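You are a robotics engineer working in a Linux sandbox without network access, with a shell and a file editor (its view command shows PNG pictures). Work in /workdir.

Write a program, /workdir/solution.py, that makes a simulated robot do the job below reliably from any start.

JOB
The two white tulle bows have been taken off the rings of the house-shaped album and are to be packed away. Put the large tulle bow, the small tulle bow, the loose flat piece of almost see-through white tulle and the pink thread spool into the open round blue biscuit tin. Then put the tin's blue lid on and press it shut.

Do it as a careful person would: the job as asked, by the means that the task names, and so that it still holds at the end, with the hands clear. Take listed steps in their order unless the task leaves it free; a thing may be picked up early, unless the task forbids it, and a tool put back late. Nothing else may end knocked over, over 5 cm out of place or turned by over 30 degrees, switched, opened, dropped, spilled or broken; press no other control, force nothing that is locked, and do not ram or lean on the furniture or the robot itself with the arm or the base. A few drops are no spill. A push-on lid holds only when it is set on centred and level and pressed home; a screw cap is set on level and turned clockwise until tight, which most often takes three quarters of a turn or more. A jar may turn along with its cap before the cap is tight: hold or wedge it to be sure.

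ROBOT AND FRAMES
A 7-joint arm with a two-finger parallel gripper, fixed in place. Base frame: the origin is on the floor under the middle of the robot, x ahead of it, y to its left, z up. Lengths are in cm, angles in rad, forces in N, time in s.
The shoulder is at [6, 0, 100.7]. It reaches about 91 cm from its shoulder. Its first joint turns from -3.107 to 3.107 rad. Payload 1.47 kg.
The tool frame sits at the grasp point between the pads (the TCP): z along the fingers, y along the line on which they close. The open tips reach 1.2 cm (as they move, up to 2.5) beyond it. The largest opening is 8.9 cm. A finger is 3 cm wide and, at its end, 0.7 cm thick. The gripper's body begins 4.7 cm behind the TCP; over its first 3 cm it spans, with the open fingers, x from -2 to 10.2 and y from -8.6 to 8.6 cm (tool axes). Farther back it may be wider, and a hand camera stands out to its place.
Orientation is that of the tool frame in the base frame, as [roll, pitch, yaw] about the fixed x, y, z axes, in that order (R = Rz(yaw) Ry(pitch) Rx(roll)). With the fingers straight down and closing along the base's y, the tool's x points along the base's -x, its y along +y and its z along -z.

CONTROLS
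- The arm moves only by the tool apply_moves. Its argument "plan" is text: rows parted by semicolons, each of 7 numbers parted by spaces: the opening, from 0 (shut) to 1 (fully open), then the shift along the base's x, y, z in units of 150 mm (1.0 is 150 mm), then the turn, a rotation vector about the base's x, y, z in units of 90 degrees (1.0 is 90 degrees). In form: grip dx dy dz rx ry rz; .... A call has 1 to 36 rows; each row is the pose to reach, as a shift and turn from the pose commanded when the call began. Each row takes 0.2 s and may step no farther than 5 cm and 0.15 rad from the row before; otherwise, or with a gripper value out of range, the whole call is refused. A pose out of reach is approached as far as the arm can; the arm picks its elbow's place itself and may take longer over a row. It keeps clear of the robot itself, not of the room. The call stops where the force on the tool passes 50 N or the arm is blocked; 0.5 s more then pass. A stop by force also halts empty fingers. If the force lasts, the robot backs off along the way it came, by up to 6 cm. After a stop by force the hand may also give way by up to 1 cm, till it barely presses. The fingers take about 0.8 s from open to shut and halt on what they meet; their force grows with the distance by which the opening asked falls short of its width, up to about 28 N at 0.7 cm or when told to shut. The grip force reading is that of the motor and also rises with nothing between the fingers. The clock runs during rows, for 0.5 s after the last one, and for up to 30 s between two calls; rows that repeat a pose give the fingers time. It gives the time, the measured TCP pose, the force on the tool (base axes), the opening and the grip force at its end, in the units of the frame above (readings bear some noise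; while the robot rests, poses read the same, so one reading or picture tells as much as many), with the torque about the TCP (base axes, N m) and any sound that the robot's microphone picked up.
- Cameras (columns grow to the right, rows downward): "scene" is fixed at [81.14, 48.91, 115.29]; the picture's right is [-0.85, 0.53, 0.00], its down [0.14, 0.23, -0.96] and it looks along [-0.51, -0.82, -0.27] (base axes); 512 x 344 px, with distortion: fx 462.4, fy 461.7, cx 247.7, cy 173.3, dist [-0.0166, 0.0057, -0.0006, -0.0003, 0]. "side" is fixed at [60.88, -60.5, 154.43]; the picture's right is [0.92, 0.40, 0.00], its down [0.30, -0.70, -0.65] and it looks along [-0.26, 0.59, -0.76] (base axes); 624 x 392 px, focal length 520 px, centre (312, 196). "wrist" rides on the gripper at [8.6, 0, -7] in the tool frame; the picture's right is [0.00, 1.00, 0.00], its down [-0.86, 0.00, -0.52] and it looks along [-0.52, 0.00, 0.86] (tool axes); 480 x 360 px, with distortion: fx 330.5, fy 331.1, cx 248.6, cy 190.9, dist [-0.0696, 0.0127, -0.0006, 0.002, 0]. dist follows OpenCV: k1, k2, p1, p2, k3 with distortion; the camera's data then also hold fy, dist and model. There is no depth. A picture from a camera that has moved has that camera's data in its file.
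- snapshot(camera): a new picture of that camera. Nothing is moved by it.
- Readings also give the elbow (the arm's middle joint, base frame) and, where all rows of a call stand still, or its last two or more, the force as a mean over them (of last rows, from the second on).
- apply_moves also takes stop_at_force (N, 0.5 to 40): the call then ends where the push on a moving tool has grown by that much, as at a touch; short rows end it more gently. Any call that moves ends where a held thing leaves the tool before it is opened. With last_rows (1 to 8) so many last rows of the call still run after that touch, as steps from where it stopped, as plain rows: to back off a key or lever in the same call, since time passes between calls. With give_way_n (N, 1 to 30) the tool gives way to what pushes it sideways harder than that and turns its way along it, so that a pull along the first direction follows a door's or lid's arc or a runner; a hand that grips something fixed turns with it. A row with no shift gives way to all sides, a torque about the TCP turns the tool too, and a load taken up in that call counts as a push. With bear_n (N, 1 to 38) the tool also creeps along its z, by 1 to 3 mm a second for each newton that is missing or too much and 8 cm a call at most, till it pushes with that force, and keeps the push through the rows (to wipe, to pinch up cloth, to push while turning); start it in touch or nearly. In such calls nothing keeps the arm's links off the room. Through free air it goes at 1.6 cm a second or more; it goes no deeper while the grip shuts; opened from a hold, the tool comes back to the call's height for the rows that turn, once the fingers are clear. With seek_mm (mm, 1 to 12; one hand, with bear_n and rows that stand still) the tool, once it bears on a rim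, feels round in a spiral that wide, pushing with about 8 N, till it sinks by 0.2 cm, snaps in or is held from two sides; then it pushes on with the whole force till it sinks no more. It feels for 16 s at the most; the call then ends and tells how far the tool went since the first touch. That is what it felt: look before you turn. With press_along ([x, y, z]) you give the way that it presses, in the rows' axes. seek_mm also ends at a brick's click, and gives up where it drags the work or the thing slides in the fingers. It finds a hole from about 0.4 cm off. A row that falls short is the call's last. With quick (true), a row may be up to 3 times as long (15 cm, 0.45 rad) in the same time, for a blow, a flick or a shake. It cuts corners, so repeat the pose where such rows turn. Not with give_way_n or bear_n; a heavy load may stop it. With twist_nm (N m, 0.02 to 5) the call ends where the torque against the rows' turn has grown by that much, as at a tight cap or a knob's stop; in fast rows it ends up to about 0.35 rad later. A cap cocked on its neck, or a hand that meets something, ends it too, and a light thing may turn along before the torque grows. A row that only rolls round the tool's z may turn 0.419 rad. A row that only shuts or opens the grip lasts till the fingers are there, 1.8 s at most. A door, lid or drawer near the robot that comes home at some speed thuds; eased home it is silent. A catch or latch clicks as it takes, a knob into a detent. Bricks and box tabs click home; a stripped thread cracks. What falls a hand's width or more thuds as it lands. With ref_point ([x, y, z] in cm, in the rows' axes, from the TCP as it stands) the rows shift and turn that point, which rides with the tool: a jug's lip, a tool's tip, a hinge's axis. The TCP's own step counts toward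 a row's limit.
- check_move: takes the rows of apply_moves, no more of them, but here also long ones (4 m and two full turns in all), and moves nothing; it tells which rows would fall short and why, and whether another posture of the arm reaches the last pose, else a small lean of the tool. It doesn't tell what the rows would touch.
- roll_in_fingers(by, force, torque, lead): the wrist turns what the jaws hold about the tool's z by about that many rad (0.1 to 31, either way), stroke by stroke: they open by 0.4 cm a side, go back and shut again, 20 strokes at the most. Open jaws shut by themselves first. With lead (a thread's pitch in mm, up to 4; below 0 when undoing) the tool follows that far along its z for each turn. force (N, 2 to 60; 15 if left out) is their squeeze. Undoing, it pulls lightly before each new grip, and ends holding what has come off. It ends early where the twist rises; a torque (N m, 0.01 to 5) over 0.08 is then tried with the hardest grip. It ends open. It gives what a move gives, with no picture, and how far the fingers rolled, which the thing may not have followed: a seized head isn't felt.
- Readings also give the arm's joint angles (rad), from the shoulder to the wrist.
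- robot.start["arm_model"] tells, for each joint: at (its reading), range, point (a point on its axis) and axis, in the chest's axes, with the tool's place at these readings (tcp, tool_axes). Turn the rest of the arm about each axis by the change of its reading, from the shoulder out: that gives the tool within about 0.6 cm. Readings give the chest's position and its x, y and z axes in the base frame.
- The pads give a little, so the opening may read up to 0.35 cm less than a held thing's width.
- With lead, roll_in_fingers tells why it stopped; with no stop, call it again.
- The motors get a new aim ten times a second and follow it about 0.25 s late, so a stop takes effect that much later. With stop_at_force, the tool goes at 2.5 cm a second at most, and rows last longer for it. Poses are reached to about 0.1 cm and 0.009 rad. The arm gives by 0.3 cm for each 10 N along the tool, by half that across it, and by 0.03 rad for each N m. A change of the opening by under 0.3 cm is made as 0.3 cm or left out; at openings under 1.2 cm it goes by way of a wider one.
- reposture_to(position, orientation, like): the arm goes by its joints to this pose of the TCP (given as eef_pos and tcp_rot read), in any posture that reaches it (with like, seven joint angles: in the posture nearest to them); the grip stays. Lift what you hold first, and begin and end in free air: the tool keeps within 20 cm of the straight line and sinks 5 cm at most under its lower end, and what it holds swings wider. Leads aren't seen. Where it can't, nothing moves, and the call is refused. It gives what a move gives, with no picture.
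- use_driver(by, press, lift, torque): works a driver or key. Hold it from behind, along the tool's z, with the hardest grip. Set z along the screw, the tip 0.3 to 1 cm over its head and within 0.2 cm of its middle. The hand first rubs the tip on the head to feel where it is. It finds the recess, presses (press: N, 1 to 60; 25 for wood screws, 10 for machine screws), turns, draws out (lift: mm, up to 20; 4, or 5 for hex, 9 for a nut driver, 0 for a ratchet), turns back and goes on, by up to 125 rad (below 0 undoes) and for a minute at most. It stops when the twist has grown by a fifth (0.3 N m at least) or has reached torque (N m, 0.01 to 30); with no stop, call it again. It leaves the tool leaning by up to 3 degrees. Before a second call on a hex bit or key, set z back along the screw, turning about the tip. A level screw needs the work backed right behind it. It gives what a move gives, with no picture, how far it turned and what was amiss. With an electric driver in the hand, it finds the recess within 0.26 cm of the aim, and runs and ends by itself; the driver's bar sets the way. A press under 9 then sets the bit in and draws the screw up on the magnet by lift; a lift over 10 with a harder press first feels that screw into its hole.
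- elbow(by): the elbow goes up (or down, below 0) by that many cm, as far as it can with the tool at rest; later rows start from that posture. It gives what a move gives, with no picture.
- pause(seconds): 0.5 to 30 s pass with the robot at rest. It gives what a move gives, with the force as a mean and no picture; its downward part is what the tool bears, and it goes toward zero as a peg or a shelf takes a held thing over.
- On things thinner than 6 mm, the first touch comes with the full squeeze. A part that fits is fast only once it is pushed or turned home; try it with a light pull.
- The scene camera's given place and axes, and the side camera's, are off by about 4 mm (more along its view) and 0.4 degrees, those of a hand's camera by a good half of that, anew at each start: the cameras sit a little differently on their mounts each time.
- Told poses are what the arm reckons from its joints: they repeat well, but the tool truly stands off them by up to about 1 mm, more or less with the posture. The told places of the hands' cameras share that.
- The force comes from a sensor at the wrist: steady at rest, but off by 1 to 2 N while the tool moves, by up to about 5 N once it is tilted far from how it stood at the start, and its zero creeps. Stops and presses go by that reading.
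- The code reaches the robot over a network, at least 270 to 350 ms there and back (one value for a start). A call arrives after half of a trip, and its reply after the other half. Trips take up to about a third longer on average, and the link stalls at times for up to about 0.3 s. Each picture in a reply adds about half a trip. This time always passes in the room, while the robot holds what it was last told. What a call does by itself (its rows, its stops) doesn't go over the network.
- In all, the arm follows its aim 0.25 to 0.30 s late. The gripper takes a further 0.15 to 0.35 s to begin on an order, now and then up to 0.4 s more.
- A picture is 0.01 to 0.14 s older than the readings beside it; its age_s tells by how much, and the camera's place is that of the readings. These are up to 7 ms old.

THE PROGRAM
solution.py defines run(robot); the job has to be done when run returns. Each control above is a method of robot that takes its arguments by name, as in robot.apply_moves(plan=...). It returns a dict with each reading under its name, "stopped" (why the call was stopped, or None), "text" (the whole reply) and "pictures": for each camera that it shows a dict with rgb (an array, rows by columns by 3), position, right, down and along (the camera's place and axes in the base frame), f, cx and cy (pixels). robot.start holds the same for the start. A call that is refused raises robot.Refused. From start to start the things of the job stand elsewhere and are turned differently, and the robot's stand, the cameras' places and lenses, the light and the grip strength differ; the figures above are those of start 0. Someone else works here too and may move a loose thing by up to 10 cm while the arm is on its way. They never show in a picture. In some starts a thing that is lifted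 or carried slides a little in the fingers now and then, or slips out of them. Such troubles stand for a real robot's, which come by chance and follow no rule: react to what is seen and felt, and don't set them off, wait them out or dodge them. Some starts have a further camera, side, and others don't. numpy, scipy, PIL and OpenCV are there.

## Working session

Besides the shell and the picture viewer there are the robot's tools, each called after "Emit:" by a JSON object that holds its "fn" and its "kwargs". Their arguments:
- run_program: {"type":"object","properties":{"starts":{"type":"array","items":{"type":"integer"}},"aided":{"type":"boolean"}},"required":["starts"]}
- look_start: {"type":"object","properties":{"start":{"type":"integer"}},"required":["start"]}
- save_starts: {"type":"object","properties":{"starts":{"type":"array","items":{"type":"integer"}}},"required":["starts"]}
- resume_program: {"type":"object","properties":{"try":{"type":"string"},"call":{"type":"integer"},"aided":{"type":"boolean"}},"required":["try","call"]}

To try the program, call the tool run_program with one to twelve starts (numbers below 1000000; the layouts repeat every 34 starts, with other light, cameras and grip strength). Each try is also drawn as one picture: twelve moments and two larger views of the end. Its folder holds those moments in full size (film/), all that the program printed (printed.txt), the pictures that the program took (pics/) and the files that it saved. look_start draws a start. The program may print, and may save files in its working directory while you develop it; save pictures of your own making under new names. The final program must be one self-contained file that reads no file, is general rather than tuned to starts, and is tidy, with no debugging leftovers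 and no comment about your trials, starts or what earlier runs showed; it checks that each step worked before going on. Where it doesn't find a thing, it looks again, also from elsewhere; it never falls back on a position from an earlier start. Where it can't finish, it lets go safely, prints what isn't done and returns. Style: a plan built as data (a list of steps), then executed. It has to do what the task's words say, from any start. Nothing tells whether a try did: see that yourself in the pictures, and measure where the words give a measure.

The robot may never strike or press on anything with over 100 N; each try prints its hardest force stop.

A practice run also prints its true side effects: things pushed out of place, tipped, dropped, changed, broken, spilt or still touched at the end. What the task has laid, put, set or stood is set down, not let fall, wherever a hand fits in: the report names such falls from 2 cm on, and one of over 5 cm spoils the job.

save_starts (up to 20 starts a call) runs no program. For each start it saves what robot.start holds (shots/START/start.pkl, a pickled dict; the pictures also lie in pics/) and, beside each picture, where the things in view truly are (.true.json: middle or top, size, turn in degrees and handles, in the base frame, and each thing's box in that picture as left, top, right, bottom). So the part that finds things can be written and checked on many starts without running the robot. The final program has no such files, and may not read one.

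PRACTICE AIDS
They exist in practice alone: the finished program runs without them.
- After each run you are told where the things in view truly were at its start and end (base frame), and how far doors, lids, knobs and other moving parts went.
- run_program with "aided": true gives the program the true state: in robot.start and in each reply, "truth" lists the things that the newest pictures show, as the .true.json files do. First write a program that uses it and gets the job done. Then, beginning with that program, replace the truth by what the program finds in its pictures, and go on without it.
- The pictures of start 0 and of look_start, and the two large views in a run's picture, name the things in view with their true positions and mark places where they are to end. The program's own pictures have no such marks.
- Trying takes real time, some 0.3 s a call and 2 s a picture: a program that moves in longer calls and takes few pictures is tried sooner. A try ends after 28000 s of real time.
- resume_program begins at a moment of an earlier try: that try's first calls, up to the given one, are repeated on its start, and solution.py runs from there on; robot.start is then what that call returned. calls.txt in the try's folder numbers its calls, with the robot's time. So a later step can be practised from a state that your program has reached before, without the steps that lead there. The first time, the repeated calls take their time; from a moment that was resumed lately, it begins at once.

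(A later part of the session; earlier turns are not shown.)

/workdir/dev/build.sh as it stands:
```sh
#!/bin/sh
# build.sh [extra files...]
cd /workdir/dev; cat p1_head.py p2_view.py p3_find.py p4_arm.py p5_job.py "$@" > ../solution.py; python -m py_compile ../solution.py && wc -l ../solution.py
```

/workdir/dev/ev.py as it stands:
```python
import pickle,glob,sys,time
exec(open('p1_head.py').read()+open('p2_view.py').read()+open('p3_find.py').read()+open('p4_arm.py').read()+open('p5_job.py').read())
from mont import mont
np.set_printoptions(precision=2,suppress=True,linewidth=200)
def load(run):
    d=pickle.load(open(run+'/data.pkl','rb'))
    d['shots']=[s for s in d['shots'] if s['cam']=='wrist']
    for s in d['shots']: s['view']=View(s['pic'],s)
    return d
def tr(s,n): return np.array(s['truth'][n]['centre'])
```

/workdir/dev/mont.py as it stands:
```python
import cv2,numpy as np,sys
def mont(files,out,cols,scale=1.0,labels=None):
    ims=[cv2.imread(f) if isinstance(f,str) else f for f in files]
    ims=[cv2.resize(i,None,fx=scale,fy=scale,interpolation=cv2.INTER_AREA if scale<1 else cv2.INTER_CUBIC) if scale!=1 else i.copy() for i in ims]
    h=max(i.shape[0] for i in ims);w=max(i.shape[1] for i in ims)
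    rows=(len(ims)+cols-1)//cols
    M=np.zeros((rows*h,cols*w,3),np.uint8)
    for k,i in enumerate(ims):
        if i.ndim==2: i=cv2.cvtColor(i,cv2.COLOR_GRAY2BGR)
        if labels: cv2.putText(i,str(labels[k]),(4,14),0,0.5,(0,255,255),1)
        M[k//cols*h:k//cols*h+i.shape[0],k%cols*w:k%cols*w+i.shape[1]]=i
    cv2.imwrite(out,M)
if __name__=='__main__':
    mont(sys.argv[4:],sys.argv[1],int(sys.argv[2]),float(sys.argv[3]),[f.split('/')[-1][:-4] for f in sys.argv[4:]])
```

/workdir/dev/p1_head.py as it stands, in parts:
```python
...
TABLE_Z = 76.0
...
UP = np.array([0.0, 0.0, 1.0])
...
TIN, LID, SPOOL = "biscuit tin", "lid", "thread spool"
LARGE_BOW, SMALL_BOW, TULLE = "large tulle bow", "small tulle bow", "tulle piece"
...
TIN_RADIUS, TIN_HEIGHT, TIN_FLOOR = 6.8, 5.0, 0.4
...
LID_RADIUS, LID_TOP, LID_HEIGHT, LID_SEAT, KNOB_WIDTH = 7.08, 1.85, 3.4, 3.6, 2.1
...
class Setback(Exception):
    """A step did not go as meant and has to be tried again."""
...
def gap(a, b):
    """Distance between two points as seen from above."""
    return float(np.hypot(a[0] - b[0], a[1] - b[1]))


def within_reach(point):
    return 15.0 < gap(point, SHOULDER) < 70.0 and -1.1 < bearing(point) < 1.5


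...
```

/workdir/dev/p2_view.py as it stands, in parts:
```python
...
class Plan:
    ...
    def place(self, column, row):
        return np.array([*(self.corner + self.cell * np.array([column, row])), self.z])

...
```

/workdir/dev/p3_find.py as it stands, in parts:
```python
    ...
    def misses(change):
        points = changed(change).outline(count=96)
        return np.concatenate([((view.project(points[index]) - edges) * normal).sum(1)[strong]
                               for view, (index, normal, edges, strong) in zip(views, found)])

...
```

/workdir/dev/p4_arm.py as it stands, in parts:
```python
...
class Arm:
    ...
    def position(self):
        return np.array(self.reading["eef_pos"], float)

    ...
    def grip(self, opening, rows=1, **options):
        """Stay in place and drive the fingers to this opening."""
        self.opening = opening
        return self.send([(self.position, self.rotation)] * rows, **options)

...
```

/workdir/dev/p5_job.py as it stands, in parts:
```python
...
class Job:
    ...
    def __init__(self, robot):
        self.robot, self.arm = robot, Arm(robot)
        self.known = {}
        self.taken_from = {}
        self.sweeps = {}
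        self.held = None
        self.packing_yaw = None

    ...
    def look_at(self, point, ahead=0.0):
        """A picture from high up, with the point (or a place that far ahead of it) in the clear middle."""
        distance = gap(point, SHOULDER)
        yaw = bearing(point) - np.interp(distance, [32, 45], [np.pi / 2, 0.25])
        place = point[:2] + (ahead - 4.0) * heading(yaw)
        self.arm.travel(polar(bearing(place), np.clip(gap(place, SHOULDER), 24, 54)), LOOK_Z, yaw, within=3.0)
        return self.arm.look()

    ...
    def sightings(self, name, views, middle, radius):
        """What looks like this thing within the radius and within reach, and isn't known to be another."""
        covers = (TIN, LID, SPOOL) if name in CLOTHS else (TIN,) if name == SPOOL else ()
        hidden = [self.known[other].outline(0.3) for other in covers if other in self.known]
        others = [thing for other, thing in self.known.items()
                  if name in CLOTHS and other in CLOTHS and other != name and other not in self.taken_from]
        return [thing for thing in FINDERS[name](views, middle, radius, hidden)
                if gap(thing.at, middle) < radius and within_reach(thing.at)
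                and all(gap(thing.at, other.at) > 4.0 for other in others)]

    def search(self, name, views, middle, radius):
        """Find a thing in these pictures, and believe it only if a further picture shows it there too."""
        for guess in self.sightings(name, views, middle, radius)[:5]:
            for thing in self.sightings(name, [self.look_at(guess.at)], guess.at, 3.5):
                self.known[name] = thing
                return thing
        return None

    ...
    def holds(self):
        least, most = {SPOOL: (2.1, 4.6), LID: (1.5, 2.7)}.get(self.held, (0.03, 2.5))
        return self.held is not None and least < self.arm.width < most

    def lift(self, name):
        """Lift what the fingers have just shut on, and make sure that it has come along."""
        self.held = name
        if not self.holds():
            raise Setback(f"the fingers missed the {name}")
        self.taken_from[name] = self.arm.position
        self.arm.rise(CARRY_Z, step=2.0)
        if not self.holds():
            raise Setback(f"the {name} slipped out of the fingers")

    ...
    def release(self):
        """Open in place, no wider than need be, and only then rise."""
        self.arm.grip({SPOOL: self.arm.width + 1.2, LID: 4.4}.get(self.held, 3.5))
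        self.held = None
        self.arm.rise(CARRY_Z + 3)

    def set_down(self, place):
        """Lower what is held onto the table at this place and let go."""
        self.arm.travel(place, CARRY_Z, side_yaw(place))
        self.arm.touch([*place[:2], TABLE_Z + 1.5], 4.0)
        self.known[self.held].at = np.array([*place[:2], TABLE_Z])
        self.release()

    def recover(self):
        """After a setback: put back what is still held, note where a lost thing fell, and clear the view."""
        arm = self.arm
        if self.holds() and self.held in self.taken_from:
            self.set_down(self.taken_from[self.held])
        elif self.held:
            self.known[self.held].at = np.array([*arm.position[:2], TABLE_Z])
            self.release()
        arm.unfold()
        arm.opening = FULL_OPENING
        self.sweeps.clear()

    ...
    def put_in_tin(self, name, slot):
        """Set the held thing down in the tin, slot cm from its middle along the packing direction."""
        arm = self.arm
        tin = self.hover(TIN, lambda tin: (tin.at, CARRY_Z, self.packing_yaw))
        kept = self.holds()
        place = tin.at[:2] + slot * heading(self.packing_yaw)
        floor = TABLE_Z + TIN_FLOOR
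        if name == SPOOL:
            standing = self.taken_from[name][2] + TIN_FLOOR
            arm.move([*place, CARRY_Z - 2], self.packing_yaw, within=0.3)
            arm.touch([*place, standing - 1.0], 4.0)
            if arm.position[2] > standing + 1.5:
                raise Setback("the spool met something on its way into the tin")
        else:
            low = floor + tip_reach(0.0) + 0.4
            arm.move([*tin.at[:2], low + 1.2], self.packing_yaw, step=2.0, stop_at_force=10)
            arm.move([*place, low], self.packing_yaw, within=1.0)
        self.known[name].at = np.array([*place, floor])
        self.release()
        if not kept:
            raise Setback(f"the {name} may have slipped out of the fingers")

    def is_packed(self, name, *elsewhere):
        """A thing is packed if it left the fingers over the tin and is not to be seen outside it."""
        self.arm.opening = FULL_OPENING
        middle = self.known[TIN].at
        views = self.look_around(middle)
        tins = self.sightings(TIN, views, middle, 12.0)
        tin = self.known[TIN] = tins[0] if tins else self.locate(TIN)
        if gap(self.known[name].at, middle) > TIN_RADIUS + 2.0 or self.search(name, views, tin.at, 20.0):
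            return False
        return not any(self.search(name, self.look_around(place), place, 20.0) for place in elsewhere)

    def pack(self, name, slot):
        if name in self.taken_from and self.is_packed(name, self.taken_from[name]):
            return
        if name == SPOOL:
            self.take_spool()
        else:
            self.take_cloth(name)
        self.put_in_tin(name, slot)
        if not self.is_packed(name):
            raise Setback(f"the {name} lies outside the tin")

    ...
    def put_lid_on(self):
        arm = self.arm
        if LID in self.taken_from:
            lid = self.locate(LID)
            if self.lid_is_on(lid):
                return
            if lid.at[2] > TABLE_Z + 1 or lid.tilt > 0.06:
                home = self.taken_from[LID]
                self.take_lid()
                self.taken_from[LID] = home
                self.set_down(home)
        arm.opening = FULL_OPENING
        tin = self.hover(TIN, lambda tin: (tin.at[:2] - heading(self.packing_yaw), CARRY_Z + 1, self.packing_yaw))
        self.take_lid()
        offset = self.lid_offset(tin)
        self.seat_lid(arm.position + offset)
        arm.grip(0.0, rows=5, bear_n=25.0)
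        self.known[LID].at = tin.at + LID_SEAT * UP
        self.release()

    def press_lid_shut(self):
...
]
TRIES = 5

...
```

```bash
cd /workdir/dev; cat > t3.py <<'E'
from ev import *
import warnings; warnings.simplefilter('ignore')
R=pickle.load(open('tul2.pkl','rb'))
for r in R:
    P=r['P']; step=P[:,1]-P[:,2]
    side=np.nanmean(np.c_[P[:,0]-P[:,1],P[:,2]-P[:,3]],axis=1)
    sh=np.sort(step-side); r['sh']=sh; r['n']=int(np.isfinite(sh).sum())
    r['m']=np.nanmedian(sh); r['lo']=sh[0]; r['s2']=(sh[0]+sh[1])/2
T=[r for r in R if r['err']<1.5]; F=[r for r in R if r['err']>3]
print(len(T),len(F),len(R)-len(T)-len(F))
for key in ('score','m','lo','s2'):
    print(key,'true',np.round(np.nanpercentile([r[key] for r in T],[0,2,5,10,25,50,90]),3).tolist(),'false',np.round(np.nanpercentile([r[key] for r in F],[25,50,75,90,95,98,100]),3).tolist())
for key in ('score','s2','m'):
  for th in (0.03,0.035,0.04,0.045,0.05,0.055): print(key,th,sum(r[key]>th for r in T),sum(r[key]>th for r in F),end=' | ')
  print()
for r in sorted(F,key=lambda r:-r['s2'])[:14]: print(r['run'],r['k'],r['z'],r['at'][:2],round(r['off']),round(float(r['score']),3),np.round(r['sh'],3).tolist())
print()
for r in sorted(T,key=lambda r:r['s2'])[:14]: print(r['run'],r['k'],r['z'],r['at'][:2],round(r['off']),round(float(r['score']),3),np.round(r['sh'],3).tolist())
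E
python t3.py
```

```text
259 236 2
score true [0.037, 0.039, 0.053, 0.056, 0.061, 0.07, 0.087] false [0.038, 0.045, 0.053, 0.068, 0.075, 0.09, 0.096]
m true [0.025, 0.051, 0.063, 0.066, 0.074, 0.084, 0.107] false [0.03, 0.047, 0.08, 0.119, 0.158, 0.174, 0.227]
lo true [-0.078, -0.042, 0.014, 0.026, 0.048, 0.061, 0.084] false [-0.001, 0.009, 0.024, 0.038, 0.045, 0.052, 0.172]
s2 true [-0.009, 0.015, 0.038, 0.046, 0.058, 0.069, 0.093] false [0.009, 0.03, 0.043, 0.071, 0.09, 0.111, 0.185]
score 0.03 259 236 | score 0.035 259 236 | score 0.04 253 162 | score 0.045 252 119 | score 0.05 250 79 | score 0.055 236 49 | 
s2 0.03 248 117 | s2 0.035 247 93 | s2 0.04 244 68 | s2 0.045 236 56 | s2 0.05 225 50 | s2 0.055 210 45 | 
m 0.03 254 177 | m 0.035 254 162 | m 0.04 254 143 | m 0.045 254 127 | m 0.05 254 108 | m 0.055 253 102 | 
009_start26 19 101.99 [53.06 -4.11] 22 0.071 [0.172, 0.197, nan, nan]
008_start22 3 105.97 [57.53 -4.4 ] 24 0.07 [0.081, 0.163, 0.177, nan]
006_start11 20 95.92 [26.53  8.05] 13 0.08 [0.101, 0.138, 0.141, nan]
009_start26 31 102.03 [52.64 -3.91] 21 0.072 [0.055, 0.175, 0.178, nan]
009_start22 18 101.94 [31.26 -8.52] 25 0.063 [-0.002, 0.227, 0.301, nan]
009_start26 27 101.96 [52.85 -3.96] 21 0.07 [0.048, 0.173, 0.188, nan]
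009_start26 23 101.95 [52.77 -3.92] 21 0.068 [0.048, 0.17, 0.187, nan]
009_start22 7 104.95 [59.03 -2.96] 19 0.068 [0.034, 0.174, 0.181, nan]
009_start22 103 102.11 [29.84  3.72] 10 0.039 [0.04, 0.165, 0.198, nan]
008_start22 22 104.94 [58.78 -3.05] 19 0.066 [0.039, 0.161, 0.171, nan]
006_start29 20 96.01 [31.64 -7.49] 13 0.074 [0.013, 0.177, 0.239, 0.293]
009_start22 26 102.02 [31.02 -9.05] 26 0.052 [0.018, 0.162, 0.3, nan]
008_start8 15 101.98 [26.5  2.6] 16 0.054 [0.004, 0.175, 0.177, nan]
009_start26 22 101.94 [ 26.29 -11.42] 24 0.047 [0.013, 0.157, 0.157, nan]

006_start22 4 105.99 [44.87 -0.46] 22 0.074 [-0.07800000160932541, 0.061000000685453415, 0.0949999988079071, 0.11100000143051147]
009_start22 4 105.93 [44.88 -0.39] 22 0.073 [-0.07000000029802322, 0.0560000017285347, 0.09600000083446503, 0.10499999672174454]
008_start22 19 106.03 [44.93 -0.47] 22 0.074 [-0.0689999982714653, 0.061000000685453415, 0.09799999743700027, 0.12600000202655792]
009_start22 24 88.07 [45.33 -0.33] 0 0.081 [-0.06400000303983688, 0.08500000089406967, 0.09700000286102295, 0.09799999743700027]
008_start22 4 106.03 [44.97 -0.64] 22 0.074 [-0.05000000074505806, 0.07199999690055847, 0.09099999815225601, 0.09300000220537186]
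006_start31 7 105.03 [41.14 -5.82] 23 0.038 [0.001, 0.027, 0.033, 0.042]
006_start22 15 86.95 [45.22 -0.54] 0 0.091 [-0.05000000074505806, 0.08900000154972076, 0.10100000351667404, 0.11400000005960464]
008_start5 72 106.0 [45.57  0.74] 30 0.037 [0.014, 0.025, 0.042, nan]
008_start5 1 106.0 [45.53  0.62] 30 0.039 [0.019, 0.027, 0.038, nan]
009_start5 1 106.0 [45.52  0.61] 30 0.039 [0.02, 0.027, 0.038, nan]
008_start5 57 106.01 [45.41  0.55] 30 0.038 [0.02, 0.028, 0.038, nan]
006_start22 3 106.01 [45.15 -0.52] 11 0.077 [-0.0010000000474974513, 0.06300000101327896, 0.08699999749660492, 0.11100000143051147]
008_start33 64 106.05 [39.79 -5.27] 18 0.062 [0.008, 0.062, 0.083, 0.091]
008_start5 74 105.96 [45.8  0. ] 12 0.053 [0.02800000086426735, 0.04899999871850014, 0.06599999964237213, 0.0689999982714653]
```

```bash
cd /workdir/runs; for r in 009_start26 009_start33 009_start5; do echo $r; grep -A6 "STEP put the thread" $r/log.txt | grep " T " | cut -c1-120; grep -A6 "STEP take the hand" $r/log.txt | grep " T " | cut -c1-120; done; grep "put_lid_on\|press_lid" 009_start26/log.txt | grep -v SNAP | cut -c1-200
```

```text
009_start26
   T biscuit tin [25.2  6.9 78.5] 0 [76.0, 81.0]
   T lid [14.8 31.1 77.7] 0 [76.0, 79.4]
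   T thread spool [-1.   3.4 78.6] 0 [76.4, 80.7]
   T large tulle bow [ 4.3 -2.6 79. ] top 83.6 r [3.5 4.9 4.7 5.2] z [77.2 79.5 82.2 83. ]
   T small tulle bow [ 2.4 -0.2 77.3] top 79.5 r [3.  3.1 3.8 4.6] z [78.2 77.6 77.5 79.5]
   T tulle piece [-0.9 -0.1 77.5] top 79.8 r [6.4 6.3 6.3 4.3] z [76.9 76.4 79.  79.3]
   T biscuit tin [25.2  6.9 78.5] 0 [76.0, 81.0]
   T lid [ 0.   0.  81.3] 0 [79.6, 83.0]
   T thread spool [-1.   3.5 78.6] 0 [76.4, 80.7]
   T large tulle bow [ 4.2 -2.3 77.4] top 81.1 r [3.5 4.9 4.8 4.5] z [78.1 78.1 79.5 80.8]
   T small tulle bow [ 2.   0.  77.2] top 78.5 r [2.9 2.9 3.4 4.7] z [78.4 77.7 77.4 78.4]
   T tulle piece [-0.9  0.  77.6] top 80.2 r [6.4 6.3 6.2 4.2] z [76.9 76.4 79.1 79.7]
009_start33
   T biscuit tin [38.8  8.2 78.5] 0 [76.0, 81.0]
   T lid [ 1.2 24.8 77.7] 0 [76.0, 79.4]
   T thread spool [-0.8  3.2 78.6] 1 [76.4, 80.8]
   T large tulle bow [ 0.3 -3.1 77.1] top 80.9 r [4.8 2.7 5.8 5.3] z [80.9 76.4 78.7 80.5]
   T small tulle bow [-2.3 -1.2 77.6] top 80.6 r [3.4 2.9 4.6 2.8] z [79.2 80.4 80.  78.9]
   T tulle piece [ 2.1  0.3 78.4] top 83.1 r [6.3 2.9 4.5 6.3] z [76.8 80.1 83.1 76.4]
   T biscuit tin [38.8  8.2 78.5] 0 [76.0, 81.0]
   T lid [ 0.1  0.  81.2] 0 [79.5, 82.9]
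   T thread spool [-0.9  3.2 78.6] 1 [76.4, 80.8]
   T large tulle bow [ 0.2 -3.  77.1] top 81.0 r [4.5 2.6 5.8 5.5] z [81.  76.4 78.4 80.1]
   T small tulle bow [-2.2 -1.  77.6] top 80.6 r [3.3 2.5 4.2 2.8] z [79.1 80.4 80.1 78.8]
   T tulle piece [ 2.2  0.1 78.1] top 81.0 r [6.3 2.8 6.  6.3] z [76.8 80.  81.  76.4]
009_start5
   T biscuit tin [30.4 14.2 78.5] 0 [76.0, 81.0]
   T lid [14.6 23.8 77.7] 0 [76.0, 79.4]
   T thread spool [-1.6  3.1 78.6] 0 [76.4, 80.7]
   T large tulle bow [ 2.3 -2.8 77.1] top 80.2 r [5.9 2.4 5.9 5.5] z [79.2 76.9 79.9 79.2]
   T small tulle bow [ 1.3  0.6 76.9] top 78.8 r [4.  1.9 2.2 4.5] z [78.3 78.4 77.  78.8]
   T tulle piece [-0.6  0.3 77.7] top 80.2 r [6.4 6.4 5.9 4.8] z [78.1 76.4 79.7 80. ]
   T biscuit tin [30.4 14.2 78.5] 0 [76.0, 81.0]
   T lid [ 0.   0.  81.3] 0 [79.6, 83.0]
   T thread spool [-1.6  3.  78.6] 0 [76.4, 80.7]
   T large tulle bow [ 2.4 -2.8 77.1] top 80.2 r [5.9 2.6 5.9 5.6] z [79.2 76.9 79.9 79.2]
   T small tulle bow [ 1.4  0.6 76.9] top 78.8 r [4.1 1.9 2.2 4.5] z [78.3 78.4 77.  78.8]
   T tulle piece [-0.6  0.3 77.7] top 80.2 r [6.4 6.4 6.  4.8] z [78.1 76.4 79.6 80. ]
106 put_lid_on/hover/travel 210.2 [24.79, 8.27, 101.99] F [0.5, 0.3, -0.1] M [-0.06, 0.07] w 8.88    [ 0.4 -0.   2.6 -0. ] 884
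107 put_lid_on/hover/travel 211.9 [24.81, 8.17, 90.01] F [0.2, 0.1, 0.0] M [-0.04, 0.02] w 8.88    [ 0.4 -0.   3.  -0. ] 885
109 put_lid_on/take_lid/hover/travel 215.4 [39.76, 38.19, 89.95] F [0.0, -0.3, 0.2] M [0.03, -0.01] w 4.79    [ 0.7  0.2  2.  -0. ] 888
110 put_lid_on/take_lid/hover/travel 216.7 [39.6, 38.09, 87.03] F [-0.1, 0.1, -0.1] M [-0.03, -0.01] w 4.79    [ 0.7  0.2  2.  -0. ] 889
112 put_lid_on/take_lid 221.0 [39.85, 38.22, 80.42] F [0.1, -0.1, 0.0] M [-0.01, 0.02] w 4.79 {'stop_at_force': 8}    893
113 put_lid_on/take_lid/grip 223.2 [39.84, 38.23, 80.44] F [0.0, -0.2, 0.2] M [-0.05, -0.02] w 2.05     895
114 put_lid_on/take_lid/lift/rise 225.2 [39.81, 38.21, 89.0] F [0.2, -0.2, -0.8] M [0.01, 0.03] w 2.05     897
115 put_lid_on/lid_offset/travel/rise 226.4 [39.82, 38.3, 90.05] F [0.1, 0.2, -0.9] M [-0.05, 0.01] w 2.05    [ 0.7  0.2  2.  -0. ] 898
116 put_lid_on/lid_offset/travel 229.5 [25.99, 4.89, 89.95] F [0.0, 0.0, -0.8] M [-0.01, 0.02] w 2.05    [ 0.3 -0.1  3.  -0.1] 902
118 put_lid_on/seat_lid 231.7 [25.13, 7.28, 86.25] F [-0.1, -0.1, -0.6] M [0.0, -0.01] w 2.05     906
119 put_lid_on/seat_lid/touch 234.1 [25.16, 7.23, 84.08] F [0.0, 0.0, -0.6] M [-0.01, 0.0] w 2.05 {'stop_at_force': 8.0} stopped in row 7: the force on the tool changed by as much as was asked; the co
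120 put_lid_on/grip 236.1 [25.16, 7.23, 83.98] F [-12.7, -4.6, 24.0] M [-0.14, 0.2] w 2.05 {'bear_n': 25.0}  ['heard: snap']  928
121 put_lid_on/release/grip 238.4 [25.16, 7.23, 83.93] F [-0.1, -0.1, 0.3] M [0.0, -0.01] w 4.46     934
122 put_lid_on/release/rise 239.9 [25.11, 7.2, 91.17] F [0.1, 0.1, 0.1] M [-0.02, 0.01] w 4.46     935
123 press_lid_shut/hover/travel/rise 241.6 [25.16, 7.22, 92.0] F [0.1, 0.1, -0.1] M [-0.03, 0.01] w 8.84    [ 0.4 -0.   2.9 -0. ] 935
124 press_lid_shut/hover/travel 242.8 [25.15, 7.32, 91.99] F [0.1, 0.0, -0.4] M [-0.01, 0.01] w 8.84    [ 0.4 -0.   2.9 -0. ] 936
126 press_lid_shut/grip 245.9 [25.15, 7.32, 91.99] F [0.1, -0.2, -0.3] M [0.01, 0.01] w 0.0     939
127 press_lid_shut 247.3 [25.14, 7.2, 87.44] F [-0.4, -0.1, 0.4] M [0.0, -0.06] w 0.0     940
128 press_lid_shut/touch 249.4 [25.17, 7.2, 85.43] F [-0.5, -0.3, 1.1] M [0.01, 0.01] w 0.0 {'stop_at_force': 5.0} stopped in row 6: the force on the tool changed by as much as was asked; the commande
129 press_lid_shut/grip 251.9 [25.33, 7.27, 85.4] F [-13.0, -4.8, 29.4] M [-0.16, 0.3] w 0.0 {'bear_n': 30.0}    947
130 press_lid_shut/rise 253.4 [25.2, 7.2, 90.77] F [0.0, -0.1, -0.1] M [0.01, 0.0] w 0.0     949
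131 press_lid_shut/hover/travel/rise 255.2 [25.16, 7.24, 92.06] F [-0.1, 0.1, 0.1] M [-0.03, -0.01] w 8.88    [ 0.4 -0.   2.9 -0. ] 950
132 press_lid_shut/hover/travel 256.3 [25.26, 7.28, 92.06] F [-0.1, 0.0, 0.0] M [0.0, -0.02] w 8.88    [ 0.4 -0.   2.9 -0. ] 951
```

```bash
cd /workdir/dev; cp p5_job.py p5_job.bak1; python - <<'E'
s=open('p5_job.py').read()
def rep(a,b):
    global s
    assert s.count(a)==1,(s.count(a),a)
    s=s.replace(a,b)
rep("""        self.taken_from = {}
""","""        self.taken_from = {}
        self.left_at = {}
        self.misses = []
""")
rep("""                if gap(thing.at, middle) < radius and within_reach(thing.at)
                and all(gap(thing.at, other.at) > 4.0 for other in others)]
""","""                if gap(thing.at, middle) < radius and within_reach(thing.at)
                and all(gap(thing.at, other.at) > 4.0 for other in others)
                and sum(missed == name and gap(thing.at, place) < 2.5 for missed, place in self.misses) < 2]
""")
rep('''and isn't known to be another."""''','''and isn't known to be something else."""''')
rep("""            for thing in self.sightings(name, [self.look_at(guess.at)], guess.at, 3.5):
                self.known[name] = thing
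                return thing
""","""            for thing in self.sightings(name, [self.look_at(guess.at)], guess.at, 1.6 if name == TULLE else 3.5):
                if name != TULLE or abs(np.sin(thing.angle - guess.angle)) < 0.2:
                    self.known[name] = thing
                    return thing
""")
rep("""        if not self.holds():
            raise Setback(f"the fingers missed the {name}")
""","""        if not self.holds():
            self.held = None
            self.misses.append((name, self.arm.position))
            raise Setback(f"the fingers missed the {name}")
""")
rep("""        self.arm.grip({SPOOL: self.arm.width + 1.2, LID: 4.4}.get(self.held, 3.5))
        self.held = None
""","""        self.left_at[self.held] = self.arm.position
        self.known[self.held].at = np.array([*self.arm.position[:2], TABLE_Z])
        self.arm.grip({SPOOL: self.arm.width + 1.2, LID: 4.4}.get(self.held, 3.5))
        self.held = None
""")
rep("""        self.known[self.held].at = np.array([*place[:2], TABLE_Z])
        self.release()
""","""        self.release()
""")
rep("""        if self.holds() and self.held in self.taken_from:
            self.set_down(self.taken_from[self.held])
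        elif self.held:
            self.known[self.held].at = np.array([*arm.position[:2], TABLE_Z])
            self.release()
""","""        if self.holds():
            self.set_down(self.taken_from[self.held])
        elif self.held:
            self.release()
""")
rep("""        self.known[name].at = np.array([*place, floor])
        self.release()
""","""        self.release()
""")
rep("""        if gap(self.known[name].at, middle) > TIN_RADIUS + 2.0 or""","""        if gap(self.left_at[name], middle) > TIN_RADIUS + 2.0 or""")
rep("""        if name in self.taken_from and self.is_packed(name, self.taken_from[name]):""","""        if name in self.left_at and self.is_packed(name, self.taken_from[name]):""")
rep("""        self.known[LID].at = tin.at + LID_SEAT * UP
        self.release()
""","""        self.release()
        self.known[LID].at = tin.at + LID_SEAT * UP
""")
rep("TRIES = 5","TRIES = 6")
open('p5_job.py','w').write(s)
E
./build.sh harness.py
```

```text
1016 ../solution.py
```

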